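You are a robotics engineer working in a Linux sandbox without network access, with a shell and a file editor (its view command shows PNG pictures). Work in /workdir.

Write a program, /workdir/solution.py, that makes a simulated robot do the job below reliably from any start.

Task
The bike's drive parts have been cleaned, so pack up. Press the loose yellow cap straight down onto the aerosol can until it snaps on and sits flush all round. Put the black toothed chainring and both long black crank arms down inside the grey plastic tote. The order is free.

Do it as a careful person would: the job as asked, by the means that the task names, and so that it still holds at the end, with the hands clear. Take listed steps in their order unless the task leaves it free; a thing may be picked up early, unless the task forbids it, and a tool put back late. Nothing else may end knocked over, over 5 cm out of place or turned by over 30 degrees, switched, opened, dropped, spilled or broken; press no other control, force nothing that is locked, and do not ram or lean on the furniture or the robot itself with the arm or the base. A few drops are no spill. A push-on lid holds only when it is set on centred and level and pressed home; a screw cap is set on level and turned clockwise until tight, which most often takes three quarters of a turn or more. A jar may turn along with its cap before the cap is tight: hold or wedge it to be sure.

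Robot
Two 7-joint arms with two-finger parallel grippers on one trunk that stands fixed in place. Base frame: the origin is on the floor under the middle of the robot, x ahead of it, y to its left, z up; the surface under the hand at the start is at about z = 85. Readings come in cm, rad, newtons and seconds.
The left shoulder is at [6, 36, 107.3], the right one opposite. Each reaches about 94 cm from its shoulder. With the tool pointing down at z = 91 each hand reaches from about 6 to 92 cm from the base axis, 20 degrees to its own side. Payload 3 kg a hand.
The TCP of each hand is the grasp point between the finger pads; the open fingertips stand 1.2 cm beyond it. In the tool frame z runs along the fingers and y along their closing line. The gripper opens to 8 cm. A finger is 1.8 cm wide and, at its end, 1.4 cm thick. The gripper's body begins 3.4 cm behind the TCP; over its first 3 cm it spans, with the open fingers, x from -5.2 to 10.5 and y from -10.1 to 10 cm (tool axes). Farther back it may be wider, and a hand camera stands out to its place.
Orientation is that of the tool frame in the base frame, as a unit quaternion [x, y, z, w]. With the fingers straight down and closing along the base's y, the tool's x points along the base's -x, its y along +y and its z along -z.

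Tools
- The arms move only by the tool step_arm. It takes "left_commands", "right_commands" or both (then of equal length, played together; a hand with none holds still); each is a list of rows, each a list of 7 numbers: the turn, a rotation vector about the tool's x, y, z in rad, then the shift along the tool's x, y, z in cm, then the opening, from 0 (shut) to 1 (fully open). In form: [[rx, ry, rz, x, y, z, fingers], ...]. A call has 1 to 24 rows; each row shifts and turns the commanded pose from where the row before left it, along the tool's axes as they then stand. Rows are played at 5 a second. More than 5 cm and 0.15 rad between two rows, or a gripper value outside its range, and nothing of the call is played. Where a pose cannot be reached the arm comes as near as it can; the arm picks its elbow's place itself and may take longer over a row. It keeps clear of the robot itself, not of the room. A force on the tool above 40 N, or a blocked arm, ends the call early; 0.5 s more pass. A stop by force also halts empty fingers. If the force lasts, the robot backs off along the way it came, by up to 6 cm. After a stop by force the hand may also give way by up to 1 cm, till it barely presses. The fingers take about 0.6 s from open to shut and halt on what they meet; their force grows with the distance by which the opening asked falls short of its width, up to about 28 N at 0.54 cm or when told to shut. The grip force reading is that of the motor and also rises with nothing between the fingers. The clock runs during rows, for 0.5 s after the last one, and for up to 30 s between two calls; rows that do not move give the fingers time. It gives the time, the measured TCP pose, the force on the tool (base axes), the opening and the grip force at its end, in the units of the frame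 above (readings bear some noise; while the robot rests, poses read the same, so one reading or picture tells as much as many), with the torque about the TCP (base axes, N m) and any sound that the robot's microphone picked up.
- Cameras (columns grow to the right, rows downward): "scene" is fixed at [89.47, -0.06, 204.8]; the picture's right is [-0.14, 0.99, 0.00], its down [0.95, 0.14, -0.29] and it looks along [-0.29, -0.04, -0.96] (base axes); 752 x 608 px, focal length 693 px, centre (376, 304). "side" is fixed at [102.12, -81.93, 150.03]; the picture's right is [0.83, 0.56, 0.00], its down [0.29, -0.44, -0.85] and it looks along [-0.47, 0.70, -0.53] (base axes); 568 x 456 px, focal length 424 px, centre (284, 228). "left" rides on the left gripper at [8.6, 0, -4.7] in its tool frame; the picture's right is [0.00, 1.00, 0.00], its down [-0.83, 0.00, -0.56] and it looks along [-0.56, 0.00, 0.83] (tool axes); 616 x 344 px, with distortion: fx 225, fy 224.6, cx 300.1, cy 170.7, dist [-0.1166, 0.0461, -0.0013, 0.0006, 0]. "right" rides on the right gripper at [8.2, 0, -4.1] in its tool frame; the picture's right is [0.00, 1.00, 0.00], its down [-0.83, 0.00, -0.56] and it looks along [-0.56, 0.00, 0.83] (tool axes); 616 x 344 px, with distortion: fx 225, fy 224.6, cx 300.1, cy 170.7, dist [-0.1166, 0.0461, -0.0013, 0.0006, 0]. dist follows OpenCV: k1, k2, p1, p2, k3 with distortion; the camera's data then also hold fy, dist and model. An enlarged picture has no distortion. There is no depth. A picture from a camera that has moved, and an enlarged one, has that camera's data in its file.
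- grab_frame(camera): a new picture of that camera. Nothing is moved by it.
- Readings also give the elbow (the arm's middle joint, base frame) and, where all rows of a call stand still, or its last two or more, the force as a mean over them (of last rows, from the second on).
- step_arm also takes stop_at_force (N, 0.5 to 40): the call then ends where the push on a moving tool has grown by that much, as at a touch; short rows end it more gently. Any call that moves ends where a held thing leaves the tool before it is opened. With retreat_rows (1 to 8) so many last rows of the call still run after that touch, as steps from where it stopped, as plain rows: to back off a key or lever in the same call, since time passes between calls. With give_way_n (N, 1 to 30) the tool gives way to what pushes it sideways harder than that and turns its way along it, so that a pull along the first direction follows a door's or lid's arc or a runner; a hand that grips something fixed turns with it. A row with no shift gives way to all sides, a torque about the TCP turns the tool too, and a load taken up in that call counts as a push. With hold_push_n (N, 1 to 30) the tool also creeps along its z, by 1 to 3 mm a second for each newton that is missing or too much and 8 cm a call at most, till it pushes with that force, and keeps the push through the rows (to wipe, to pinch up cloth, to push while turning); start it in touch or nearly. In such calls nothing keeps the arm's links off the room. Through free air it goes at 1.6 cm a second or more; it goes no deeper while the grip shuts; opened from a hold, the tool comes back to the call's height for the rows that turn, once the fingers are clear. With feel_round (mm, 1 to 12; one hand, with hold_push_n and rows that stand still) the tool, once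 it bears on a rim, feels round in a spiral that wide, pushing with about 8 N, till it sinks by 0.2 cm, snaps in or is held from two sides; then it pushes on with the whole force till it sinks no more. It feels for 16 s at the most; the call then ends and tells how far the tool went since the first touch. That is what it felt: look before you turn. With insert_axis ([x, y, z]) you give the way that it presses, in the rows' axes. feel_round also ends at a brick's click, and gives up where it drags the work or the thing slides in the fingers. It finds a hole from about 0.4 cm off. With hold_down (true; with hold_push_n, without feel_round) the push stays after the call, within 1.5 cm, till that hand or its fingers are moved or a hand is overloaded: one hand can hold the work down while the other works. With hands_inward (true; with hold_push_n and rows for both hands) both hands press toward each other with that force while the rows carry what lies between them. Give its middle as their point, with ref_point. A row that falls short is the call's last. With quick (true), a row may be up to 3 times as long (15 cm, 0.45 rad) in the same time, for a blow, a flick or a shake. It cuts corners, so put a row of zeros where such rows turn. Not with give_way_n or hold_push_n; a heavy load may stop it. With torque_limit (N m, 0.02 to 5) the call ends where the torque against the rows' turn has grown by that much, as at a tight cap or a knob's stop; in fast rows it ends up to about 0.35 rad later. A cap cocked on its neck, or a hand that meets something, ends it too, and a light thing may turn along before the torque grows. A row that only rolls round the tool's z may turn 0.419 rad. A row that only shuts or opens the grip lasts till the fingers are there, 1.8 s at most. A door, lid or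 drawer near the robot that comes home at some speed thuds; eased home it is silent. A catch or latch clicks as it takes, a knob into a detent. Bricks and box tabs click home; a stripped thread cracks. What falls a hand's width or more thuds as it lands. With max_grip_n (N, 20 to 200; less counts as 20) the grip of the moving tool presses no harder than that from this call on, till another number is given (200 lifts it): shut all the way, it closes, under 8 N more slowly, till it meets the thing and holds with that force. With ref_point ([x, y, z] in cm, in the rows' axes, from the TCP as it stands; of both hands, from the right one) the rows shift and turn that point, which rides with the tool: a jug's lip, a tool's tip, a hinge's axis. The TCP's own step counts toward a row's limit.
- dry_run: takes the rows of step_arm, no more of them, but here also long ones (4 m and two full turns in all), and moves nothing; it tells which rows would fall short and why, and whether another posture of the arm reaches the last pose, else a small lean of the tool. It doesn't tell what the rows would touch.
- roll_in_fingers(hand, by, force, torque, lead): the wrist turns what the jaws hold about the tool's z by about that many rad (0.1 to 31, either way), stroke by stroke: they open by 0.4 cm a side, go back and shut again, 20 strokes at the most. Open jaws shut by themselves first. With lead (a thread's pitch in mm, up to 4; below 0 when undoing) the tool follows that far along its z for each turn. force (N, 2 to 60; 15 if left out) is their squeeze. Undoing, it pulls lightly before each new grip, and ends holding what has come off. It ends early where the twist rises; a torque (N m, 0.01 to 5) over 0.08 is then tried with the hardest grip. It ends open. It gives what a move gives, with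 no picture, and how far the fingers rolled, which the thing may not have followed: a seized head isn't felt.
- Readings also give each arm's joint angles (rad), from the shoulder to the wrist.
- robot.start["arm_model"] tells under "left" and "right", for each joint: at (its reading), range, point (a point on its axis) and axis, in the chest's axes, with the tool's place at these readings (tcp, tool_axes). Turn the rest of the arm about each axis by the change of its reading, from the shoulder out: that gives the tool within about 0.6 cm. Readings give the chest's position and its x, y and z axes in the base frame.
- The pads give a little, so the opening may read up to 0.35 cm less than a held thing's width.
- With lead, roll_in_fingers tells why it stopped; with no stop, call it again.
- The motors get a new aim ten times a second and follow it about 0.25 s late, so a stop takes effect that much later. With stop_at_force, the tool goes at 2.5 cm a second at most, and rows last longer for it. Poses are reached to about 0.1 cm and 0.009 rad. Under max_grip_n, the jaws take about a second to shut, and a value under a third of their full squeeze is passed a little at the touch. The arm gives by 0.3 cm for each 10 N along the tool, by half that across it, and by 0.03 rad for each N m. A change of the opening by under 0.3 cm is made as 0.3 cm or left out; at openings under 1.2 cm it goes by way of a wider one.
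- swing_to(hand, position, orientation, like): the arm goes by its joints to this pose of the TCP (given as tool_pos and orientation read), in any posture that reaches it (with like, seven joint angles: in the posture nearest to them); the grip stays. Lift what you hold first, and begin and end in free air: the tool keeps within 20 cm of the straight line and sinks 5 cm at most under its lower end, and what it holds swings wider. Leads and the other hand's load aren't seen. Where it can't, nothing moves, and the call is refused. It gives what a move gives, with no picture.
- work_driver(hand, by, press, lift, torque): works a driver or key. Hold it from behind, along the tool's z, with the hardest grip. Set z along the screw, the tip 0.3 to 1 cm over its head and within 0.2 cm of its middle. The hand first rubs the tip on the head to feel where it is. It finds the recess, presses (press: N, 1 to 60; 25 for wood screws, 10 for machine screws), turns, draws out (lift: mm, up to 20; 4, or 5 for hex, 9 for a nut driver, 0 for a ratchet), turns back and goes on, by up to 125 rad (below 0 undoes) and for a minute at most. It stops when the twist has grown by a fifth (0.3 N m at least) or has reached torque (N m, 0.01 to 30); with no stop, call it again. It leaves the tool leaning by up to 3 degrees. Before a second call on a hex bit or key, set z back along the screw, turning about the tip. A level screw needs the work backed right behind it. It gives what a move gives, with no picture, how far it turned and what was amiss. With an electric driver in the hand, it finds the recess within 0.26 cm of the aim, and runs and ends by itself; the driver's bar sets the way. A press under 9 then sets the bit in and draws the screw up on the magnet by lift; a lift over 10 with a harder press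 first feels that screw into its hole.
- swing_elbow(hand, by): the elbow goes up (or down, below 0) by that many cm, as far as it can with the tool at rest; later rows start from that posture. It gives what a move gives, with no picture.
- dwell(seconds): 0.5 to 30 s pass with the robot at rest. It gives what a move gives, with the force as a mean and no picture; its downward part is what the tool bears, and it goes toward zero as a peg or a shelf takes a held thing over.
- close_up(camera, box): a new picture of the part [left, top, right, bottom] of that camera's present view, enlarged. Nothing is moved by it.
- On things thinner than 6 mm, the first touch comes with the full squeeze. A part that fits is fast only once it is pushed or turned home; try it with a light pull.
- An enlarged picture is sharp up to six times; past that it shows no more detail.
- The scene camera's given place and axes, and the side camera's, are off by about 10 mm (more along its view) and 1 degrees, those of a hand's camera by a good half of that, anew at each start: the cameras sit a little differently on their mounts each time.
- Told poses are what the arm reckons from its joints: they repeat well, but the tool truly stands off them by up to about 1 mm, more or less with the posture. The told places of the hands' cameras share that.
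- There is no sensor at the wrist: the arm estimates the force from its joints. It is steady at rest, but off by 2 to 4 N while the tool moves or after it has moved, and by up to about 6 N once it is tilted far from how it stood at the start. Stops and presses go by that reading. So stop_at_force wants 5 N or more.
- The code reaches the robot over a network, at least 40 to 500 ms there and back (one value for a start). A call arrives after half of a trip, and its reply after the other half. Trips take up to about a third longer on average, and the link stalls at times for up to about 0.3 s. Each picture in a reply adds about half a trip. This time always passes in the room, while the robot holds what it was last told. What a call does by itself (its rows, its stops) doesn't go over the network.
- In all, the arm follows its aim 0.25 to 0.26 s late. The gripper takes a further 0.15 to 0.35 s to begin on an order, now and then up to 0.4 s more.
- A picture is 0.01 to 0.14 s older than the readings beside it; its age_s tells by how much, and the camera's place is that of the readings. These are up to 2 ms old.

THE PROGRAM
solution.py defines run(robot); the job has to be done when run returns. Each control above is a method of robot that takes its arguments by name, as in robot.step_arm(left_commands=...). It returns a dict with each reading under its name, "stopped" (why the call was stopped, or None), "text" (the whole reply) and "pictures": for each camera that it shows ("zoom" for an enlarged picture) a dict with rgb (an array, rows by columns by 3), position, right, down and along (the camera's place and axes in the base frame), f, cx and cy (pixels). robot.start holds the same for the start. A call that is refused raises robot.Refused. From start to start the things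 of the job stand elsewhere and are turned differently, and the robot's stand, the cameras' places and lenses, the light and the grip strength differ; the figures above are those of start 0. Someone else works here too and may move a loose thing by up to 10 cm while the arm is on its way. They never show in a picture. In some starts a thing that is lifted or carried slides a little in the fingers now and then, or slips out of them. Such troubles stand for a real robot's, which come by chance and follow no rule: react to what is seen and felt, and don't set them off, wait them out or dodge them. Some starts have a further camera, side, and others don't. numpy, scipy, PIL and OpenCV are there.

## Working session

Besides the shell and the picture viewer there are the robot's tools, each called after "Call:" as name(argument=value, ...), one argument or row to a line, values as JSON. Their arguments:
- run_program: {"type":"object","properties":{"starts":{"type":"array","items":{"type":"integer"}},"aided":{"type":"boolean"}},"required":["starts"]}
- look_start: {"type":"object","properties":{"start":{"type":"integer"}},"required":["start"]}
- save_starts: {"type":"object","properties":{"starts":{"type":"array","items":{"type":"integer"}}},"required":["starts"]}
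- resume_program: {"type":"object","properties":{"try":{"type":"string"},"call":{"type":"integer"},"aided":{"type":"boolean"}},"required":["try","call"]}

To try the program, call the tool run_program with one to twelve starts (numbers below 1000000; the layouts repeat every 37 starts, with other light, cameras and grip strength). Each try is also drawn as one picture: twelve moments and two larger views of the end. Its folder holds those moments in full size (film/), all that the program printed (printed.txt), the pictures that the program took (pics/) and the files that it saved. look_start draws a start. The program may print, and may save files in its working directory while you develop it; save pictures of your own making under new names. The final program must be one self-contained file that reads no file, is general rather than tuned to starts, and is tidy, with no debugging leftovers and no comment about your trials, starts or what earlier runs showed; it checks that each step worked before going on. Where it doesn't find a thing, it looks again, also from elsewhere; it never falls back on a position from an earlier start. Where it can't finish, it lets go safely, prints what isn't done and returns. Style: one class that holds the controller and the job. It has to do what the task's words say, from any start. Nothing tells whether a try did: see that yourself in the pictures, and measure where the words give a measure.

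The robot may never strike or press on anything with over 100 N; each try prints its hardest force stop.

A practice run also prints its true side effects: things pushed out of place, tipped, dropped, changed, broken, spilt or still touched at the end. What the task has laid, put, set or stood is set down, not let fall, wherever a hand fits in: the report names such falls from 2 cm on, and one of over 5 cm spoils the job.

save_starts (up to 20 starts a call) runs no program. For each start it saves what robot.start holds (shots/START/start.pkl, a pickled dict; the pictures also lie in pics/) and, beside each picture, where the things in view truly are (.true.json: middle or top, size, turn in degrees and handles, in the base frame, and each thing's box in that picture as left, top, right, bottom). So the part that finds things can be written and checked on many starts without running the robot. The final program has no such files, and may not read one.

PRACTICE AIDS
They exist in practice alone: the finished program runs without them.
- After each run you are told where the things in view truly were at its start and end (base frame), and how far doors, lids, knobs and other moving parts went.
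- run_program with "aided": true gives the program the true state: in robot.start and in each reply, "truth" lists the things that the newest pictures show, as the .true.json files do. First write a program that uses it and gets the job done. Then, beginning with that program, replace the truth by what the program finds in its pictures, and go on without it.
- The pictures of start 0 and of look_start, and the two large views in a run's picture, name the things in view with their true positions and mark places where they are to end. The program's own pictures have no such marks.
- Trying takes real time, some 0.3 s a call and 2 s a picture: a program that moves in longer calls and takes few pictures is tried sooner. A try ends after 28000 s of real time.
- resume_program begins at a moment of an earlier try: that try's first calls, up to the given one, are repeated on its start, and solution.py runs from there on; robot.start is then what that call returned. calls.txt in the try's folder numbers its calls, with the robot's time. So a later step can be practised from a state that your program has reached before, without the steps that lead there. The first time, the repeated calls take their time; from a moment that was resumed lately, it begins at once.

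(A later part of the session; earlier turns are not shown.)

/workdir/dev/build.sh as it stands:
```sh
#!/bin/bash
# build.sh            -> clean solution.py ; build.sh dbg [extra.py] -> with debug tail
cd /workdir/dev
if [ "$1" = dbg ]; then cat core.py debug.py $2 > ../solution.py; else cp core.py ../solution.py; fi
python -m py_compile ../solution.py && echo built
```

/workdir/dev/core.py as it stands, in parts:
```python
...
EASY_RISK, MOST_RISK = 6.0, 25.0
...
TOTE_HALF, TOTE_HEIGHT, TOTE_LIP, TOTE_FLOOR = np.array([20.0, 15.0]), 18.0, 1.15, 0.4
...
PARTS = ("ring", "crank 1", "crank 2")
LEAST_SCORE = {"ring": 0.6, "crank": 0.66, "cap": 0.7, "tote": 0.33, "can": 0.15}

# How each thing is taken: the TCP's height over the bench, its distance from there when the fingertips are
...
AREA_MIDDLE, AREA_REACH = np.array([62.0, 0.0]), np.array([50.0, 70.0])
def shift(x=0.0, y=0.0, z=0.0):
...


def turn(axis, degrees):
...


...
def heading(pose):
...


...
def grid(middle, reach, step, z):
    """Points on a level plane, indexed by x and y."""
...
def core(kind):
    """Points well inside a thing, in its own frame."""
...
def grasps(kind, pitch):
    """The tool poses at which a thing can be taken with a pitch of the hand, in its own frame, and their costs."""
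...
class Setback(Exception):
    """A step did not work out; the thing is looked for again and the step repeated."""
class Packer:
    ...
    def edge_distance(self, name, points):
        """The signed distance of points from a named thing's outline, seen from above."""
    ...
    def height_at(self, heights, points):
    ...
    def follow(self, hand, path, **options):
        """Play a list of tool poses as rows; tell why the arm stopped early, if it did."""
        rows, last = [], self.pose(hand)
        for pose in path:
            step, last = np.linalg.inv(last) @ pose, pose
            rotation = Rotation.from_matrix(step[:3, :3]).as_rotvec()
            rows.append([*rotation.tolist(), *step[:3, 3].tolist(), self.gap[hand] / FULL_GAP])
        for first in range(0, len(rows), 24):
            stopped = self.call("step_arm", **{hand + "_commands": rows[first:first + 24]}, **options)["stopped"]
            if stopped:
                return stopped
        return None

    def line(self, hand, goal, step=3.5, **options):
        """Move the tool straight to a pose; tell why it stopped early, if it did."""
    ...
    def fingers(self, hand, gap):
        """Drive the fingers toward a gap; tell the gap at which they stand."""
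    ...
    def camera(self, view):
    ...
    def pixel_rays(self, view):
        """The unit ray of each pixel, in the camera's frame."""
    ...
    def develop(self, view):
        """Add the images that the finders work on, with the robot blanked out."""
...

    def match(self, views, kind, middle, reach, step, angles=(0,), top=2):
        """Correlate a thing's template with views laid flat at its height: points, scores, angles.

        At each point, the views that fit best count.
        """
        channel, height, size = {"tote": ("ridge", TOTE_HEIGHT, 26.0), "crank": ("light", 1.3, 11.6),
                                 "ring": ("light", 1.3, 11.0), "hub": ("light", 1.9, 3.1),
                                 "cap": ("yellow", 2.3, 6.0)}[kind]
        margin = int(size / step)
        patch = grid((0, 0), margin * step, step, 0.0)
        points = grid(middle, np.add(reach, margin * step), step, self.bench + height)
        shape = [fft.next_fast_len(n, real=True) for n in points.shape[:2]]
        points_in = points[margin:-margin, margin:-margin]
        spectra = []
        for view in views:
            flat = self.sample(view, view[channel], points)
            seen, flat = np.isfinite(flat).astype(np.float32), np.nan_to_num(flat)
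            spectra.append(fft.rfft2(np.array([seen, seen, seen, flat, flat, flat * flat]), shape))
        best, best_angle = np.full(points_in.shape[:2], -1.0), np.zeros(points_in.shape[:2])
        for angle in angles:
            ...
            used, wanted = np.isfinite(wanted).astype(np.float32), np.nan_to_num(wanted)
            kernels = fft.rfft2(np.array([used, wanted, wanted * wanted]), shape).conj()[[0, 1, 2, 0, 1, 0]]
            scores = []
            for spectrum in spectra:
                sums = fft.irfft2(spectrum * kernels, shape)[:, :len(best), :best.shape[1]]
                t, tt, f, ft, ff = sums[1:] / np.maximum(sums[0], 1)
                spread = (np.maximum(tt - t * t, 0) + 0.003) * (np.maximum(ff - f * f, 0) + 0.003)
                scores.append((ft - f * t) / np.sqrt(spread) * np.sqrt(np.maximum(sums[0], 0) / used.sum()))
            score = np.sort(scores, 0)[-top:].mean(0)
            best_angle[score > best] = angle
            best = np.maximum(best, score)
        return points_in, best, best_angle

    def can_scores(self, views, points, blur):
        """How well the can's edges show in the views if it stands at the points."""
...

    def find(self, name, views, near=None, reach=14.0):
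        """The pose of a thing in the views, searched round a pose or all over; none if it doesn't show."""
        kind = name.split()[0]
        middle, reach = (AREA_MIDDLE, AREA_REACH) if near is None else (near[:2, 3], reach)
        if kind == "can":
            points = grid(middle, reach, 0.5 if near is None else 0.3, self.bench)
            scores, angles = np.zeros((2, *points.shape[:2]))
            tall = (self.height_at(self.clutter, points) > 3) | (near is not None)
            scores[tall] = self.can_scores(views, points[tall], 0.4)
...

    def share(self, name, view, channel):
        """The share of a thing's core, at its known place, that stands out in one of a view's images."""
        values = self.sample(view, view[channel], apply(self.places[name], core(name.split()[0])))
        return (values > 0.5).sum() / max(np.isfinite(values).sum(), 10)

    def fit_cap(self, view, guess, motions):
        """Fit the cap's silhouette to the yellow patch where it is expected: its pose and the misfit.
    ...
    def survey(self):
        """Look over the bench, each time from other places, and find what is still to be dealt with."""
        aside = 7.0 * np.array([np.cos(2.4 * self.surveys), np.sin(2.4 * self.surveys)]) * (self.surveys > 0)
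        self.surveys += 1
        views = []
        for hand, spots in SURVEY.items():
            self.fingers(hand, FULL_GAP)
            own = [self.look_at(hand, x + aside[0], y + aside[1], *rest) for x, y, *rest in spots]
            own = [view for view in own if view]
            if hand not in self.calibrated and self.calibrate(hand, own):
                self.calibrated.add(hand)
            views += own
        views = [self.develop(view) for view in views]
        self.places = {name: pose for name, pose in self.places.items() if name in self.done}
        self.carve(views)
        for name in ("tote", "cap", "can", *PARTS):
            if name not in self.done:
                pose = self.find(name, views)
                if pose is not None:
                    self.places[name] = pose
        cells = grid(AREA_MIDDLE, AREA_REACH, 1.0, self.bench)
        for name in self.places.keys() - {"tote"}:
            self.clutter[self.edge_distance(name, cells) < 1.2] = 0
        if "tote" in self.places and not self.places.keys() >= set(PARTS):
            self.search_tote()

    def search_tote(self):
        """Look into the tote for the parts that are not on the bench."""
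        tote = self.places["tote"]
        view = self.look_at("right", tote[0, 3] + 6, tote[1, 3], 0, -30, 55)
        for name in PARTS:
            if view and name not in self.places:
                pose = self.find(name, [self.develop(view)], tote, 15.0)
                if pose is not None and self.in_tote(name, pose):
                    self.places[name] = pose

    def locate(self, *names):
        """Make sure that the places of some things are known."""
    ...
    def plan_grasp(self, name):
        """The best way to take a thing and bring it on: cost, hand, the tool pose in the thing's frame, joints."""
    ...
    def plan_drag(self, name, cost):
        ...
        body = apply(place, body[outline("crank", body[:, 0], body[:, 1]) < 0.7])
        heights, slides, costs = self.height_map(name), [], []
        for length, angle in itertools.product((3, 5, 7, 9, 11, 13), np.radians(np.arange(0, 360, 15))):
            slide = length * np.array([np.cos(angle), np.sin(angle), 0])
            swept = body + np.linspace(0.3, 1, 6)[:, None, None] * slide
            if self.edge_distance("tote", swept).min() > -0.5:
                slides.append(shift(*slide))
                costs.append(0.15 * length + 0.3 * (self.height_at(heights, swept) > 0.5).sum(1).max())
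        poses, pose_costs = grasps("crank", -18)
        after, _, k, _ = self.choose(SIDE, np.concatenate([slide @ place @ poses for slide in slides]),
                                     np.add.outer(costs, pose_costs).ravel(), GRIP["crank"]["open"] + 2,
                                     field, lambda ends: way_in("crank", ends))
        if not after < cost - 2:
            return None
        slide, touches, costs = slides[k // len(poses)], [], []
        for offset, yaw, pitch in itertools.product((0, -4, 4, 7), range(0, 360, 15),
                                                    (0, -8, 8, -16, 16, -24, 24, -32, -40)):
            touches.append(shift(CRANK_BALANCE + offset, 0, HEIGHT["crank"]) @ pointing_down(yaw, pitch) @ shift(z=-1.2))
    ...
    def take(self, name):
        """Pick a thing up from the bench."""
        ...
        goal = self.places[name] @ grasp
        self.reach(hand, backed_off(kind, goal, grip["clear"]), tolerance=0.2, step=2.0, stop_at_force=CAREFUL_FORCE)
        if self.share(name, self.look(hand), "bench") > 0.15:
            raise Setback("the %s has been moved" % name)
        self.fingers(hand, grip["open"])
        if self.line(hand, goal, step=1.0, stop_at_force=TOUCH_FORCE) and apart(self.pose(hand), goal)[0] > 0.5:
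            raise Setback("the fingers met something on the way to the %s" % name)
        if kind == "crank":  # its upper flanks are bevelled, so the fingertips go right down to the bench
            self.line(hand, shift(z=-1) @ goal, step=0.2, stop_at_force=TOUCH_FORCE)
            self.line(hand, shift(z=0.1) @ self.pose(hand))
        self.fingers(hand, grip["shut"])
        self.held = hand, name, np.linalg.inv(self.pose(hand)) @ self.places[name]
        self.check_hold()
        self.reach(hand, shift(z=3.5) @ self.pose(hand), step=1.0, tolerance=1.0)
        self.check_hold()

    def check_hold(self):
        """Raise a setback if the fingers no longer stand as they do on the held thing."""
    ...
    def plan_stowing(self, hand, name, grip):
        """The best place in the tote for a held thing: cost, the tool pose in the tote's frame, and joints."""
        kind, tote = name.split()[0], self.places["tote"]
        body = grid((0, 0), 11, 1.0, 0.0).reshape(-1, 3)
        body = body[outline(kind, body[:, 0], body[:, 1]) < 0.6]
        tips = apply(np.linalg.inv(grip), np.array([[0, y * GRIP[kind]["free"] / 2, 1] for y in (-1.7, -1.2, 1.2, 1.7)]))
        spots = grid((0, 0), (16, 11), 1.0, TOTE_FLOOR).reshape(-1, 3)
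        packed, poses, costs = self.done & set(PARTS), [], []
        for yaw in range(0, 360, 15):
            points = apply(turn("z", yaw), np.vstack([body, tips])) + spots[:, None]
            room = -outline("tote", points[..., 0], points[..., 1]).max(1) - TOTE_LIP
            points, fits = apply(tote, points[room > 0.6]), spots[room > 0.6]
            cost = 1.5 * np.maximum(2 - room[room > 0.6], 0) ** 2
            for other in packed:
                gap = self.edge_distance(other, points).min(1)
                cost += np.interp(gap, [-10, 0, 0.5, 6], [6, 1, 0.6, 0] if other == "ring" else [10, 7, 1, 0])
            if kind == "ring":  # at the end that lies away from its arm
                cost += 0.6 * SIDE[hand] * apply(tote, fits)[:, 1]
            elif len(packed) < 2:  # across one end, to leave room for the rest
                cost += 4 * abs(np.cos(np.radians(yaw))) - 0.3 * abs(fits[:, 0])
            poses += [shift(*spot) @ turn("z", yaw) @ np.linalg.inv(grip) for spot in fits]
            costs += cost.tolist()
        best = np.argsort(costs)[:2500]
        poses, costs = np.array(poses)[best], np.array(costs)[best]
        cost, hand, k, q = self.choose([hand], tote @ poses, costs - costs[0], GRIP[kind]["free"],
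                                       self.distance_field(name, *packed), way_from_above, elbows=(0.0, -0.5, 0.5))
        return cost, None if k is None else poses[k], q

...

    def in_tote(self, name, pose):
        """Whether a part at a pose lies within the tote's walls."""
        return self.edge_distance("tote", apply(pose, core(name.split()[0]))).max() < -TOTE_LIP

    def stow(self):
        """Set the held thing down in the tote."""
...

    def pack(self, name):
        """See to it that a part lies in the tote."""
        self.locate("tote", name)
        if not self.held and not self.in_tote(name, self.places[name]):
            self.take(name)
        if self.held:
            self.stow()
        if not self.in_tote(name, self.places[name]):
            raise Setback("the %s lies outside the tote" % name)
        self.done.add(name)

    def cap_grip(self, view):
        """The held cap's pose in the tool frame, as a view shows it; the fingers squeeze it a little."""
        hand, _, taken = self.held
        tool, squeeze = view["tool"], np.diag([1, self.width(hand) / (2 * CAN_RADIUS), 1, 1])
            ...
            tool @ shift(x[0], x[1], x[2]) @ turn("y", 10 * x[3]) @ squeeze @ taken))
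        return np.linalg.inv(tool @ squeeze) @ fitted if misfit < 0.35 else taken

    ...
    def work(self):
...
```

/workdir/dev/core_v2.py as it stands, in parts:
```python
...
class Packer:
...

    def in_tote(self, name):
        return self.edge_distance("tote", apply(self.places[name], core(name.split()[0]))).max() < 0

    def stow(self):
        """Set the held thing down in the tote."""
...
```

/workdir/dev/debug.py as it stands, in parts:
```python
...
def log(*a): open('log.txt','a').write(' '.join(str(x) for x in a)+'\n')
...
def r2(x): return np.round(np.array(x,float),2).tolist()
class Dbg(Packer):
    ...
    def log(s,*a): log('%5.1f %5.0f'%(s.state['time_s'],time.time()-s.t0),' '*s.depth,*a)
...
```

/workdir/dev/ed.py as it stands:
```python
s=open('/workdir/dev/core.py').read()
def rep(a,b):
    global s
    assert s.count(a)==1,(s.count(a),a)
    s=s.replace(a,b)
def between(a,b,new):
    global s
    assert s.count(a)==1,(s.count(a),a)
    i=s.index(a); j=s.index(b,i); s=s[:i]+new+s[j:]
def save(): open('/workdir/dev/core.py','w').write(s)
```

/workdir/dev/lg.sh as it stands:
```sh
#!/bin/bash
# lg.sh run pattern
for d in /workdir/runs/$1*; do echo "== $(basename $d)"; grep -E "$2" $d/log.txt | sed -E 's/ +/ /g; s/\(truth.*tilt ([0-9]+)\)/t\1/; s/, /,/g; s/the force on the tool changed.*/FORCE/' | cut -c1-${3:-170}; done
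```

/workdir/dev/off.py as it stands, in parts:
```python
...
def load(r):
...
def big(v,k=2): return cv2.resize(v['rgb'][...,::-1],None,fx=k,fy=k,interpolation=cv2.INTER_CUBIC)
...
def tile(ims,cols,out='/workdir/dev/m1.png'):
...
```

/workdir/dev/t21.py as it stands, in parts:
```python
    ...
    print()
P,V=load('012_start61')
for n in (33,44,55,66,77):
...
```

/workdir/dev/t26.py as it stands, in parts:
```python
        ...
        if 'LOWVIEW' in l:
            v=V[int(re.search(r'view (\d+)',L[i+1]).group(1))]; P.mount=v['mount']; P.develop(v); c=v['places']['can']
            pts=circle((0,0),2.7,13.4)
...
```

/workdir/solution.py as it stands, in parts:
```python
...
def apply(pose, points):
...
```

```bash
cd /workdir/dev; ./lg.sh 015 RESULT 110
```

```text
== 015_start108
112.3 127 RESULT left crank arm ok 3.3 3.3 3.3 36.1 [0.07,0.01,1.17] 0
195.9 228 RESULT right crank arm ok 3.24 3.22 3.22 35.6 [-0.15,-0.02,0.96] 1
249.3 299 RESULT chainring ok 1.46 1.46 1.46 0.0 [0.14,0.03,0.95] 0
294.7 353 RESULT lid ok 5.78 5.78 5.78 35.5 [0.06,0.0,2.2] 0
351.5 427 RESULT left crank arm ok 3.32 3.32 3.32 36.5 [0.23,0.03,1.15] 0
401.6 489 RESULT right crank arm ok 3.24 3.24 3.24 36.2 [0.14,-0.03,1.18] 0
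455.0 548 RESULT chainring ok 1.44 1.46 1.46 0.0 [0.08,-0.08,1.12] 0
495.8 596 RESULT lid ok 5.78 5.78 5.78 36.4 [0.07,0.08,2.25] 0
552.0 657 RESULT left crank arm ok 3.3 3.3 3.3 36.0 [0.16,0.06,1.16] 0
601.7 707 RESULT right crank arm ok 3.24 3.24 3.24 35.6 [0.08,-0.01,1.11] 0
638.0 746 RESULT chainring SLIP None [38.02,-52.02,133.05] the ring has been moved
641.4 756 RESULT landed [57.4,32.1,86.0] 0
663.6 823 RESULT lid ok 5.8 5.8 5.8 33.7 [0.07,0.08,2.21] 0
720.6 994 RESULT left crank arm ok 3.3 3.3 3.3 36.3 [0.15,0.01,1.22] 0
773.1 1136 RESULT right crank arm ok 3.24 3.24 3.24 35.8 [0.0,-0.09,1.02] 1
826.5 1249 RESULT chainring ok 1.44 1.44 1.46 0.1 [0.1,0.13,1.1] 0
868.2 1335 RESULT lid ok 5.76 5.8 5.8 33.6 [0.05,0.01,2.19] 0
925.9 1477 RESULT left crank arm ok 3.32 3.32 3.32 36.1 [0.2,0.06,1.18] 0
977.4 1604 RESULT right crank arm ok 3.24 3.22 3.22 35.5 [-0.02,-0.0,1.06] 0
1031.0 1711 RESULT chainring ok 1.44 1.44 1.44 0.0 [0.05,0.02,1.05] 0
1071.6 1802 RESULT lid ok 5.78 5.78 5.78 34.5 [0.07,0.06,2.23] 0
1124.9 1942 RESULT left crank arm SLIP 3.38 [80.47,-5.67,90.97] stopped in row 1 (right hand): the held thing 
1129.7 1956 RESULT landed [81.7,-5.4,86.2] 0
1163.0 2045 RESULT right crank arm ok 3.24 3.24 3.24 36.2 [0.08,0.04,1.16] 0
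1218.1 2162 RESULT chainring ok 1.44 1.44 1.46 0.1 [0.19,0.0,1.02] 0
1258.9 2241 RESULT lid ok 5.76 5.76 5.76 34.8 [0.01,0.07,2.27] 1
== 015_start82
112.5 129 RESULT left crank arm ok 3.33 3.33 3.33 40.1 [0.41,0.05,0.94] 0
160.8 192 RESULT right crank arm ok 3.26 3.26 3.26 39.7 [0.38,0.1,0.94] 0
215.0 252 RESULT chainring ok 1.44 1.47 1.47 0.1 [0.16,-0.02,0.78] 0
260.1 301 RESULT lid ok 5.66 5.66 5.66 38.8 [-0.11,0.05,2.02] 0
315.6 360 RESULT left crank arm ok 3.3 3.3 3.3 39.9 [0.33,0.02,0.96] 0
364.2 417 RESULT right crank arm ok 3.26 3.26 3.26 39.7 [0.54,-0.04,0.95] 0
420.2 476 RESULT chainring ok 1.47 1.47 1.47 0.1 [0.14,0.05,0.92] 0
464.9 518 RESULT lid ok 5.76 5.76 5.76 38.5 [0.02,0.02,2.02] 0
520.7 573 RESULT left crank arm ok 3.3 3.3 3.3 40.1 [0.19,0.01,1.02] 0
565.1 615 RESULT right crank arm SLIP 3.26 [78.88,-27.3,107.61] stopped in row 6 (right hand): the held thing 
568.1 617 RESULT landed [80.6,-27.6,86.2] 0
605.0 647 RESULT chainring ok 1.44 1.47 1.47 0.0 [0.19,-0.02,0.78] 0
649.8 685 RESULT lid ok 5.79 5.79 5.79 34.9 [0.01,0.03,2.0] 0
704.1 734 RESULT left crank arm ok 3.3 3.3 3.3 39.6 [0.32,0.03,0.94] 0
750.3 777 RESULT right crank arm SLIP 3.26 [78.9,-27.63,104.36] stopped in row 5 (right hand): the held thing 
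753.3 781 RESULT landed [79.5,-29.0,86.2] 0
792.9 820 RESULT chainring ok 1.47 1.47 1.47 0.1 [0.12,0.02,0.83] 0
836.1 870 RESULT lid ok 5.76 5.76 5.76 38.1 [0.03,0.1,1.99] 1
890.6 932 RESULT left crank arm ok 3.3 3.3 3.3 39.8 [0.16,0.06,0.92] 0
939.1 988 RESULT right crank arm ok 3.26 3.26 3.26 39.9 [0.56,0.1,0.96] 0
944.7 993 RESULT right crank arm SLIP 3.26 [77.59,-29.47,100.3] the crank 2 is not in the fingers
949.0 998 RESULT landed [79.5,-29.1,86.2] 0
986.0 1033 RESULT chainring ok 1.54 1.5 1.54 0.1 [0.1,-0.08,0.81] 0
1029.7 1079 RESULT lid ok 5.76 5.76 5.76 39.6 [-0.0,0.07,2.1] 0
1086.1 1136 RESULT left crank arm ok 3.3 3.3 3.3 39.8 [0.4,0.05,0.93] 0
1136.2 1186 RESULT right crank arm ok 3.26 3.26 3.26 40.0 [0.41,0.01,0.9] 0
1190.8 1236 RESULT chainring ok 1.5 1.5 1.5 0.1 [0.12,0.04,0.84] 0
1234.8 1281 RESULT lid ok 5.76 5.73 5.73 39.2 [-0.02,0.02,2.11] 0
```

```bash
cd /workdir/dev; F="s/ +/ /g; s/, /,/g; s/stopped in row//; s/the force on the tool changed.*/FORCE/; s/step_arm//; s/the held thing left.*one/LEFT/; s/'stop_at_force'/saf/; s/\(truth.*tilt ([0-9]+)\)/t\1/"; awk '($1>552 && $1<566) || ($1>930 && $1<945)' /workdir/runs/015_start82/log.txt | grep '#' | sed -E "$F" | cut -c1-130; awk '$1>1112 && $1<1126' /workdir/runs/015_start108/log.txt | grep '#' | sed -E "$F" | cut -c1-130; sed -n '244,256p' /workdir/runs/015_start82/calls.txt | cut -c1-120
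```

```text
554.8 606 #249  right {saf: 10.0} -> [77.71,-27.28,90.79] gap 5.02 F [0.6,0.5,1.8] 
554.8 607 #250 view 39 right
557.3 608 #251  right {saf: 7.0} -> [78.93,-27.44,86.87] gap 5.02 F [0.8,0.7,0.6] 
559.2 609 #252  right {saf: 7.0} -> [78.93,-27.4,86.43] gap 5.02 F [0.3,0.4,0.9] STOP  5 (right hand): FORCE
560.1 610 #253  right {} -> [78.94,-27.41,86.54] gap 5.02 F [0.5,0.4,0.2] 
561.8 611 #254  right {} -> [78.92,-27.34,86.55] gap 3.26 F [0.4,-0.1,1.2] 
563.3 613 #255  right {} -> [78.98,-27.35,90.03] gap 3.26 F [0.1,0.4,-3.3] 
565.1 615 #256  right {} -> [78.88,-27.3,107.61] gap 0.0 F [-0.3,-0.3,0.8] STOP  6 (right hand): LEFT thud
930.2 978 #417  right {} -> [77.71,-29.43,86.52] gap 4.99 F [-1.1,1.0,-0.3] 
931.9 980 #418  right {} -> [77.71,-29.44,86.53] gap 3.26 F [-1.6,1.0,0.6] 
933.3 982 #419  right {} -> [77.66,-29.48,89.99] gap 3.26 F [-1.4,1.1,-3.5] 
935.5 984 #420  right {} -> [77.79,-29.55,113.23] gap 3.26 F [0.2,1.4,-1.8] 
939.1 987 #421 dwell right {'seconds': 3} -> [77.79,-29.54,113.24] gap 3.26 F [0.0,1.5,-1.6] 
939.1 988 #422 view 64 right
940.5 989 #423  right {} -> [77.71,-29.43,113.26] gap 3.26 F [0.3,0.9,-2.0] 
941.6 990 #424  right {} -> [77.68,-29.46,106.54] gap 3.26 F [-1.2,0.6,-0.6] 
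944.7 993 #425  right {saf: 7.0} -> [77.59,-29.47,100.3] gap 0.38 F [-0.8,1.2,1.8] STOP  4 (right hand): LEFT thud
1115.9 1920 #492  right {saf: 10.0} -> [79.14,-5.93,90.52] gap 4.98 F [-2.3,-1.5,1.5] 
1115.9 1922 #493 view 74 right
1118.5 1927 #494  right {saf: 7.0} -> [80.42,-5.73,86.77] gap 4.98 F [-0.7,-0.8,0.4] 
1120.3 1931 #495  right {saf: 7.0} -> [80.5,-5.68,86.48] gap 4.98 F [-0.5,-0.9,0.4] STOP  6 (right hand): FORCE
1121.2 1933 #496  right {} -> [80.5,-5.7,86.56] gap 4.98 F [-0.4,-0.8,-0.1] 
1122.9 1937 #497  right {} -> [80.5,-5.71,86.55] gap 3.3 F [0.0,-0.7,0.0] 
1124.3 1941 #498  right {} -> [80.48,-5.68,90.13] gap 3.38 F [-0.8,-1.1,1.0] 
1124.9 1942 #499  right {} -> [80.47,-5.67,90.97] gap 0.0 F [-0.8,-1.9,0.8] STOP  1 (right hand): LEFT 
244 539.0 s step_arm
245 546.1 s step_arm
246 547.6 s step_arm
247 549.3 s step_arm
248 549.4 s grab_frame
249 554.8 s step_arm
250 554.9 s grab_frame
251 557.3 s step_arm
252 559.2 s step_arm
253 560.1 s step_arm
254 561.8 s step_arm
255 563.3 s step_arm
256 565.1 s step_arm
```

```bash
cd /workdir/dev; cat > x_raw.py <<'E'
import numpy as np
from scipy.spatial.transform import Rotation
def run(robot):
    st=robot.start
    def up(dz,n):
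        nonlocal st
        v=Rotation.from_quat(st['right_orientation']).inv().apply([0,0,dz/n])
        st=robot.step_arm(right_commands=[[0,0,0,*v.tolist(),0]]*n)
        print(st['time_s'],st['right_tool_pos'][2],st['right_finger_gap'],(st['stopped'] or '')[:45])
        return st['stopped']
    for dz,n in PLAN:
        if up(dz,n): break
E
(echo "PLAN=[(3.5,4),(23,7)]"; cat x_raw.py) > ../solution.py
```

```text
(no output)
```

Call:
resume_program(
  try="015_start82",
  call=254,
)

```text
start 82: the program ran to its end; ended at 565 s after 2 calls; force stops 0; side effects: none; picture: runs/016_start82/film.png
truly, at the start (base frame, cm): brake cleaner can middle [34.5, 10.4, 93.1], turned -5.0 degrees; chainring middle [60.0, 26.5, 86.0], turned -1.0 degrees; grey tote middle [39.0, -20.0, 94.0], turned -90.0 degrees; left crank arm middle [86.9, -10.8, 86.2], turned 5.0 degrees; right crank arm middle [80.6, -27.4, 86.2], turned -3.0 degrees; lid middle [38.0, 30.0, 87.3], turned -90.0 degrees; left brake handle middle [63.3, -16.2, 86.2], turned to -0.0 degrees (shut 0.0, open 22.0); lock ring middle [55.0, -48.0, 90.0], turned -90.0 degrees; left brake lever middle [65.2, -9.8, 86.5], turned -90.0 degrees; harness branch middle [57.9, 9.9, 86.9]; brake lever lead middle [64.9, -9.2, 85.5]; left barrel adjuster middle [70.2, -8.8, 86.5], turned to 0.0 degrees (shut 0.0, open 1800.0); yellow-ringed harness brake connector middle [55.7, 7.8, 86.4], turned -121.0 degrees; harness branch middle [58.2, 9.4, 86.5]; wiring harness middle [54.5, 8.9, 85.7], turned 163.0 degrees; wrapped motor power lead middle [73.7, -12.3, 86.0]
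truly, at the end (base frame, cm): brake cleaner can middle [34.5, 10.4, 93.1], turned -5.0 degrees; chainring middle [60.0, 26.6, 86.0], turned -2.0 degrees; grey tote middle [39.0, -20.0, 94.0], turned -90.0 degrees; left crank arm middle [86.9, -10.9, 86.2], turned 5.0 degrees; right crank arm middle [80.5, -27.4, 86.2], turned -2.0 degrees; motor power plug middle [78.4, -20.5, 85.6], turned -165.0 degrees; motor signal plug middle [78.4, -17.4, 85.5], turned -153.0 degrees; speed sensor plug middle [78.9, -16.1, 85.3], turned -139.0 degrees; wrapped motor power lead middle [73.7, -12.3, 86.0]; cable band middle [73.5, -11.7, 86.3], turned -90.0 degrees; motor signal cable middle [74.5, -10.3, 85.8]; speed sensor lead middle [74.4, -9.6, 86.0]; left brake handle middle [63.3, -16.2, 86.2], turned to -0.0 degrees (shut 0.0, open 22.0); grease brush middle [91.0, -41.0, 85.8], turned 2.0 degrees; tin lid middle [75.0, -48.0, 87.6], turned -80.0 degrees; left barrel adjuster middle [70.2, -8.8, 86.5], turned to 0.0 degrees (shut 0.0, open 1800.0)
truly, parts that move: left brake handle turns from 0 (shut) to 22 (open) degrees: -0 at the start, -0 to -0 on the way, -0 at the end; left barrel adjuster turns from 0 (shut) to 1800 (open) degrees: 0 at the start, 0 to 0 on the way, 0 at the end; motor spindle turns from 0 (shut) to 360 (open) degrees: -0 at the start, -0 to -0 on the way, -0 at the end; right barrel adjuster turns from 0 (shut) to 1800 (open) degrees: 0 at the start, 0 to 0 on the way, 0 at the end; right brake handle turns from 0 (shut) to 22 (open) degrees: -0 at the start, -0 to -0 on the way, -0 at the end
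563.3 90.02 3.26 
565.1 107.57 0.0 stopped in row 6 (right hand): the held thing
```

```bash
cd /workdir/dev; (echo "PLAN=[(3.5,4)]+[(3,6)]*8"; cat x_raw.py) > ../solution.py
```

```text
(no output)
```

Call:
resume_program(
  try="015_start82",
  call=254,
)

```text
start 82: the program ran to its end; ended at 565 s after 2 calls; force stops 0; side effects: right crank arm was let fall 5 cm into its place; picture: runs/017_start82/film.png
truly, at the start (base frame, cm): brake cleaner can middle [34.5, 10.4, 93.1], turned -5.0 degrees; chainring middle [60.0, 26.5, 86.0], turned -1.0 degrees; grey tote middle [39.0, -20.0, 94.0], turned -90.0 degrees; left crank arm middle [86.9, -10.8, 86.2], turned 5.0 degrees; right crank arm middle [80.6, -27.4, 86.2], turned -3.0 degrees; lid middle [38.0, 30.0, 87.3], turned -90.0 degrees; left brake handle middle [63.3, -16.2, 86.2], turned to -0.0 degrees (shut 0.0, open 22.0); lock ring middle [55.0, -48.0, 90.0], turned -90.0 degrees; left brake lever middle [65.2, -9.8, 86.5], turned -90.0 degrees; harness branch middle [57.9, 9.9, 86.9]; brake lever lead middle [64.9, -9.2, 85.5]; left barrel adjuster middle [70.2, -8.8, 86.5], turned to 0.0 degrees (shut 0.0, open 1800.0); yellow-ringed harness brake connector middle [55.7, 7.8, 86.4], turned -121.0 degrees; harness branch middle [58.2, 9.4, 86.5]; wiring harness middle [54.5, 8.9, 85.7], turned 163.0 degrees; wrapped motor power lead middle [73.7, -12.3, 86.0]
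truly, at the end (base frame, cm): brake cleaner can middle [34.5, 10.4, 93.1], turned -5.0 degrees; chainring middle [60.0, 26.6, 86.0], turned -2.0 degrees; grey tote middle [39.0, -20.0, 94.0], turned -90.0 degrees; left crank arm middle [86.9, -10.9, 86.2], turned 5.0 degrees; right crank arm middle [80.1, -27.1, 86.2], turned -7.0 degrees; motor power plug middle [78.4, -20.5, 85.6], turned -165.0 degrees; motor signal plug middle [78.4, -17.4, 85.5], turned -153.0 degrees; speed sensor plug middle [78.9, -16.1, 85.3], turned -139.0 degrees; wrapped motor power lead middle [73.7, -12.3, 86.0]; cable band middle [73.5, -11.7, 86.3], turned -90.0 degrees; motor signal cable middle [74.5, -10.3, 85.8]; speed sensor lead middle [74.4, -9.6, 86.0]; grease brush middle [91.0, -41.0, 85.8], turned 2.0 degrees; left brake handle middle [63.3, -16.2, 86.2], turned to -0.0 degrees (shut 0.0, open 22.0); left barrel adjuster middle [70.2, -8.8, 86.5], turned to 0.0 degrees (shut 0.0, open 1800.0); tin lid middle [75.0, -48.0, 87.6], turned -80.0 degrees
truly, parts that move: left brake handle turns from 0 (shut) to 22 (open) degrees: -0 at the start, -0 to -0 on the way, -0 at the end; left barrel adjuster turns from 0 (shut) to 1800 (open) degrees: 0 at the start, 0 to 0 on the way, 0 at the end
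563.3 90.02 3.26 
564.8 92.47 2.27 stopped in row 5 (right hand): the held thing
```

```bash
cd /workdir/dev; ./build.sh dbg; grep -B1 -E "find crank 2 None score 0.5[0-9]* 0.0" /workdir/runs/013_start66/log.txt | grep view | sed -E 's/ +/ /g'; cat > t20.py <<'E'
from off import *
P,V=load(sys.argv[1])
ims=[]
for n in map(int,sys.argv[2:]):
    v=V[n]; P.mount=v['mount']; P.develop(v); ims+= [big(v)[40:480,300:900], cv2.resize(np.nan_to_num(v['light'],nan=.5)*255,None,fx=2,fy=2)[40:480,300:900]]
tile(ims,2)
E
python t20.py 013_start66 40
```

```text
built
408.6 650 #189 view 40 right
501.6 772 #238 view 52 right
589.5 885 #286 view 64 right
683.5 1008 #336 view 76 right
763.5 1099 #379 view 87 right
```

View /workdir/dev/m1.png

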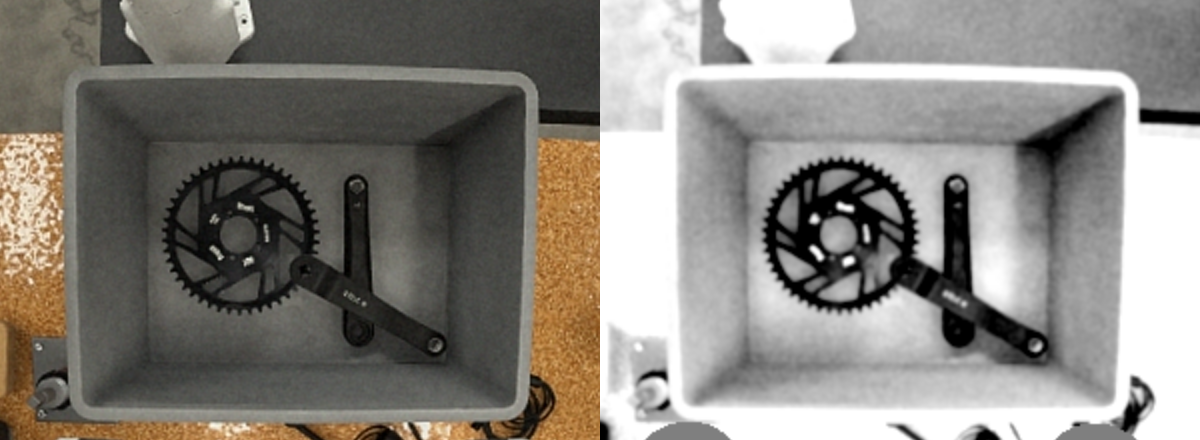

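```bash
cd /workdir/dev; cat > t27.py <<'E'
from off import *
import re
def prep(P,v,name,level,mode):
    rays=P.pixel_rays(v)@P.camera(v)[:3,:3].T; o=P.camera(v)[:3,3]
    def at(z): return o+rays*((P.bench+z-o[2])/np.minimum(rays[...,2:],-1e-3))
    l=v['light'].copy()
    l[(P.edge_distance('tote',at(1.0))>-1.2)|(P.edge_distance('tote',at(TOTE_HEIGHT))>-TOTE_LIP-0.3)]=np.nan
    for o2 in P.done&set(PARTS)-{name}:
        if mode&1: l[P.edge_distance(o2,at(1.7))<0.4]=np.nan
    if mode&2: l=np.clip((l-np.nanmedian(l))/0.25+1.5,0,1)
    return dict(v,light=l.astype(np.float32))
def score(P,v,name,mode):
    w=prep(P,v,name,0,mode); b=P.bench; P.bench+=1.5
    pts,s,a=P.match([w],'crank',P.places['tote'][:2,3],17,0.45,np.arange(0,360,5)); P.bench=b
    k=np.unravel_index(np.argmax(s),s.shape); return '%.2f (%.1f %.1f %d)'%(s[k],*pts[k][:2],a[k])
for r,ns in (('013_start66',(40,52)),('012_start61',(33,))):
    P,V=load(r)
    for n in ns:
        v=V[n]; P.mount=v['mount']; P.places=dict(v['places']); P.develop(v); P.done={'ring','crank 1'}
        print(r,n,[score(P,v,'crank 2',m) for m in (1,3)],[(t['centre'],t['yaw']) for k,t in v['truth'].items() if 'right crank' in k])
for d in sorted(glob.glob('/workdir/runs/014*')):
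    P,V=load(os.path.basename(d)); L=open(d+'/log.txt').read().split('\n'); o=d[-3:]
    for i,l in enumerate(L):
        m=re.search(r'share (ring|crank .) light',l)
        if m:
            v=V[int(re.search(r'view (\d+)',L[i-1]).group(1))]; P.mount=v['mount']; P.places=dict(v['places']); P.develop(v)
            P.done={p for p in PARTS if p in P.places and P.in_tote(p,P.places[p])}
            o+=' | neg '+score(P,v,'x',3)[:4]
            if m.group(1)!='ring': o+=' pos '+score(P,v,m.group(1),3)[:4]
    v=V[6]; P.develop(v); P.done=set(); print(o,' empty',score(P,v,'x',3)[:4])
E
python t27.py
```

```text
013_start66 40 ['0.56 (45.8 -10.8 60)', '0.52 (46.2 -10.3 240)'] [([45.1, -11.9, 88.7], 61.0)]
013_start66 52 ['0.53 (45.3 -11.4 60)', '0.51 (46.2 -10.1 240)'] [([45.1, -11.9, 88.7], 61.0)]
012_start61 33 ['0.66 (39.3 -6.9 235)', '0.65 (39.3 -6.9 235)'] [([38.8, -7.4, 88.4], -129.0)]
103 | neg 0.43 | neg 0.47 pos 0.88 | neg 0.40 pos 0.67  empty 0.48
108 | neg 0.40 | neg 0.47 pos 0.86 | neg 0.50 pos 0.66  empty 0.50
t77 | neg 0.38 | neg 0.44 pos 0.84 | neg 0.36 pos 0.67  empty 0.52
t78 | neg 0.38 | neg 0.43 pos 0.89 | neg 0.45 pos 0.57  empty 0.48
t80 | neg 0.40 | neg 0.45 pos 0.87 | neg 0.44 pos 0.69  empty 0.49
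t81 | neg 0.45 | neg 0.43 pos 0.86 | neg 0.46 pos 0.59  empty 0.56
t82 | neg 0.41 | neg 0.46 pos 0.87 | neg 0.44 pos 0.60  empty 0.46
t83 | neg 0.42 | neg 0.45 pos 0.83 | neg 0.42 pos 0.66  empty 0.49
t87 | neg 0.42 | neg 0.41 pos 0.91 | neg 0.42 pos 0.58  empty 0.45
t88 | neg 0.41 | neg 0.52 pos 0.78 | neg 0.49 pos 0.62  empty 0.53
t89 | neg 0.42 | neg 0.46 pos 0.91 | neg 0.41 pos 0.65  empty 0.49
t95 | neg 0.43 | neg 0.42 pos 0.83 | neg 0.43 pos 0.60  empty 0.43
```

```bash
cd /workdir/dev; sed -i 's|    if mode&2: l=.*|    if mode\&2: l=np.minimum(l,np.nanmedian(l)-0.1)*0.25|' t27.py; python t27.py
```

```text
013_start66 40 ['0.56 (45.8 -10.8 60)', '0.42 (45.8 -10.8 60)'] [([45.1, -11.9, 88.7], 61.0)]
013_start66 52 ['0.53 (45.3 -11.4 60)', '0.40 (45.3 -11.4 60)'] [([45.1, -11.9, 88.7], 61.0)]
012_start61 33 ['0.66 (39.3 -6.9 235)', '0.54 (39.3 -6.9 235)'] [([38.8, -7.4, 88.4], -129.0)]
103 | neg 0.19 | neg 0.21 pos 0.62 | neg 0.18 pos 0.49  empty 0.20
108 | neg 0.17 | neg 0.24 pos 0.61 | neg 0.36 pos 0.50  empty 0.24
t77 | neg 0.13 | neg 0.20 pos 0.63 | neg 0.18 pos 0.50  empty 0.24
t78 | neg 0.18 | neg 0.23 pos 0.63 | neg 0.23 pos 0.45  empty 0.20
t80 | neg 0.15 | neg 0.23 pos 0.64 | neg 0.21 pos 0.50  empty 0.20
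t81 | neg 0.18 | neg 0.21 pos 0.60 | neg 0.23 pos 0.47  empty 0.27
t82 | neg 0.19 | neg 0.24 pos 0.62 | neg 0.23 pos 0.48  empty 0.21
t83 | neg 0.18 | neg 0.18 pos 0.62 | neg 0.18 pos 0.44  empty 0.27
t87 | neg 0.18 | neg 0.18 pos 0.72 | neg 0.19 pos 0.44  empty 0.19
t88 | neg 0.16 | neg 0.24 pos 0.59 | neg 0.24 pos 0.42  empty 0.27
t89 | neg 0.19 | neg 0.20 pos 0.64 | neg 0.18 pos 0.50  empty 0.21
t95 | neg 0.18 | neg 0.21 pos 0.65 | neg 0.21 pos 0.45  empty 0.19
```

```bash
cd /workdir/dev; cp core.py core_v3.py; cat > e1.py <<'E'
from ed import *
rep('''    def match(self, views, kind, middle, reach, step, angles=(0,), top=2):
        """Correlate a thing's template with views laid flat at its height: points, scores, angles.

        At each point, the views that fit best count.
        """''','''    def match(self, views, kind, middle, level, reach, step, angles):
        """Correlate the template of a thing that lies at a level with views: points, scores, angles.

        At each point, the two views that fit best count.
        """''')
rep('''step, self.bench + height)
        shape =''','''step, level + height)
        shape =''')
rep('''np.sort(scores, 0)[-top:].mean(0)''','''np.sort(scores, 0)[-2:].mean(0)''')
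between('''    def find(self, name, views, near=None, reach=14.0):''','''    def share(self, name, view, channel):''','''    def tote_floor(self, view):
        """A view cut down to the free floor of the tote, in which only what is clearly darker shows."""
        eye = self.camera(view)[:3, 3]
        rays = self.pixel_rays(view) @ self.camera(view)[:3, :3].T
        floor, rim = (eye + rays * (self.bench + height - eye[2]) / np.minimum(rays[..., 2:], -1e-3)
                      for height in (1.5, TOTE_HEIGHT))
        free = (self.edge_distance("tote", floor) < -TOTE_LIP) & (self.edge_distance("tote", rim) < -TOTE_LIP - 0.3)
        for name in self.done & set(PARTS):
            free &= self.edge_distance(name, floor) > 0.4
        free &= np.isfinite(view["light"])
        ceiling = np.median(view["light"][free]) - 0.1 if free.any() else 0
        return dict(view, light=np.where(free, np.minimum(view["light"], ceiling) / 4, np.nan).astype(np.float32))

    def sift_cranks(self, name, points, scores, angles):
        """Mark down the matches of a crank that lie on tall things or on the other crank."""
        tall = self.clutter > 4
        if "tote" in self.places:
            tall &= self.edge_distance("tote", grid(AREA_MIDDLE, AREA_REACH, 1.0, self.bench)) > 3
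        scores -= 0.5 * self.height_at(ndimage.uniform_filter(tall.astype(float), 9), points)
        for other in self.places.keys() & set(PARTS[1:]) - {name}:
            in_line = abs(np.sin(np.radians(angles - heading(self.places[other])))) < 0.3
            scores[in_line & (self.edge_distance(other, points) < 0.5)] = -1

    def find(self, name, views, near=None):
        """The pose of a thing in the views, searched round a pose or all over; none if it doesn't show."""
        kind = name.split()[0]
        middle, reach = (AREA_MIDDLE, AREA_REACH) if near is None else (near[:2, 3], NEARBY)
        level, least = self.bench, LEAST_SCORE[kind]
        if name in PARTS and near is not None and self.edge_distance("tote", near[:3, 3]) < 0:
            views, least = [self.tote_floor(view) for view in views], least / 2
            level += TOTE_FLOOR + (1.6 if self.done & set(PARTS) else 0)  # it may lie on the other parts
        if kind == "can":
            points = grid(middle, reach, 0.5 if near is None else 0.3, level)
            scores, angles = np.zeros((2, *points.shape[:2]))
            tall = (self.height_at(self.clutter, points) > 3) | (near is not None)
            scores[tall] = self.can_scores(views, points[tall], 0.4)
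        else:
            angles = {"tote": np.arange(0, 180, 2), "crank": np.arange(0, 360, 5)}.get(kind, (0,))
            points, scores, angles = self.match(views, kind, middle, level, reach, 0.45, angles)
        if kind == "crank":
            self.sift_cranks(name, points, scores, angles)
        k = np.unravel_index(np.argmax(scores), scores.shape)
        self.score, self.fine = scores[k], 0
        if scores[k] < 0.8 * least:
            return None
        rough = shift(*points[k][:2], level) @ turn("z", angles[k])
        if kind != "cap":
            pose, score = self.refine(kind, views, rough)
            self.fine = score
            return pose if score >= least else None
        if near is None:
            return rough
        pose, misfit = self.fit_cap(views[0], rough, lambda x: shift(x[0], x[1]) @ rough)
        return pose if misfit < MOST_MISFIT else None

    def refine(self, kind, views, rough):
        """The best match of a thing close to a rough pose: its pose and its score."""
        middle, level = rough[:2, 3], rough[2, 3]
        if kind == "can":
            points = grid(middle, 0.7, 0.05, level)
            scores = ndimage.gaussian_filter(self.can_scores(views, points, 0.17), 1)
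            angles = np.zeros(scores.shape)
        elif kind == "ring":
            points, scores, angles = self.match(views, "hub", middle, level, 1.2, 0.06, (0,))
        else:
            step, spread = {"tote": (0.2, 2.0), "crank": (0.12, 4.0)}[kind]
            points, scores, angles = self.match(views, kind, middle, level, 1.2, step,
                                                heading(rough) + np.linspace(-spread, spread, 9))
        k = np.unravel_index(np.argmax(scores), scores.shape)
        return shift(*points[k][:2], level) @ turn("z", angles[k]), scores[k]

''')
rep('''LEAST_SCORE = {"ring": 0.6, "crank": 0.66, "cap": 0.7, "tote": 0.33, "can": 0.15}
''','''
# What a match must score, how far the cap's silhouette may miss, and how far round its place a thing is sought.
LEAST_SCORE = {"ring": 0.6, "crank": 0.66, "cap": 0.7, "tote": 0.33, "can": 0.15}
MOST_MISFIT = 0.35
NEARBY = 14.0
''')
rep('''fitted if misfit < 0.35 else taken''','''fitted if misfit < MOST_MISFIT else taken''')
rep('''[self.develop(view)], tote, 15.0)''','''[self.develop(view)], tote)''')
rep('''        poses, pose_costs = grasps("crank", -18)
''','''        if not slides:
            return None
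        poses, pose_costs = grasps("crank", -18)
''')
rep('''self.line(hand, shift(z=-1) @ goal, step=0.2''','''self.line(hand, shift(z=-2.5) @ goal, step=0.2''')
rep('''        packed, poses, costs = self.done & set(PARTS), [], []
''','''        packed = [other for other in PARTS if other != name and other in self.places and self.in_tote(other)]
        poses, costs = [], []
''')
rep('''    def in_tote(self, name, pose):
        """Whether a part at a pose lies within the tote's walls."""
        return self.edge_distance("tote", apply(pose, core(name.split()[0]))).max() < -TOTE_LIP
''','''    def in_tote(self, name):
        """Whether a part lies within the tote's walls."""
        return self.edge_distance("tote", apply(self.places[name], core(name.split()[0]))).max() < 0
''')
rep('''                if pose is not None and self.in_tote(name, pose):''','''                if pose is not None:''')
between('''    def pack(self, name):''','''    def cap_grip(''','''    def pack(self, name):
        """Set a part down in the tote. One that has tumbled in is laid anew, if the hand fits round it."""
        self.locate("tote", name)
        if not self.held and self.in_tote(name) and self.plan_grasp(name)[0] > MOST_RISK:
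            print("The %s fell into the tote and stays as it lies: the hand does not fit there." % name)
        else:
            if not self.held:
                self.take(name)
            self.stow()
        if not self.in_tote(name):
            raise Setback("the %s lies outside the tote" % name)
        self.done.add(name)

''')
save()
E
python e1.py; cat > x_drop.py <<'E'
def MAIN(P):
    rng=np.random.default_rng(int(abs(P.state['left_tool_pos'][0]*100+P.state['right_tool_pos'][1]*10)))
    left={'crank 1':1,'crank 2':1}
    lower=P.lower
    def lower2(hand,goal):
        name=P.held[1]
        if left.get(name):
            left[name]-=1
            d=rng.uniform(-1,1,2)*[3,4]; P.line(hand,shift(*d,-rng.uniform(0,6))@P.pose(hand))
            P.log('DROP',r2(d)); P.fingers(hand,5.0); P.fingers(hand,0); P.check_hold()
        return lower(hand,goal)
    P.lower=lower2
    P.done.add('cap'); P.work()
E
./build.sh dbg x_drop.py
```

```text
built
```

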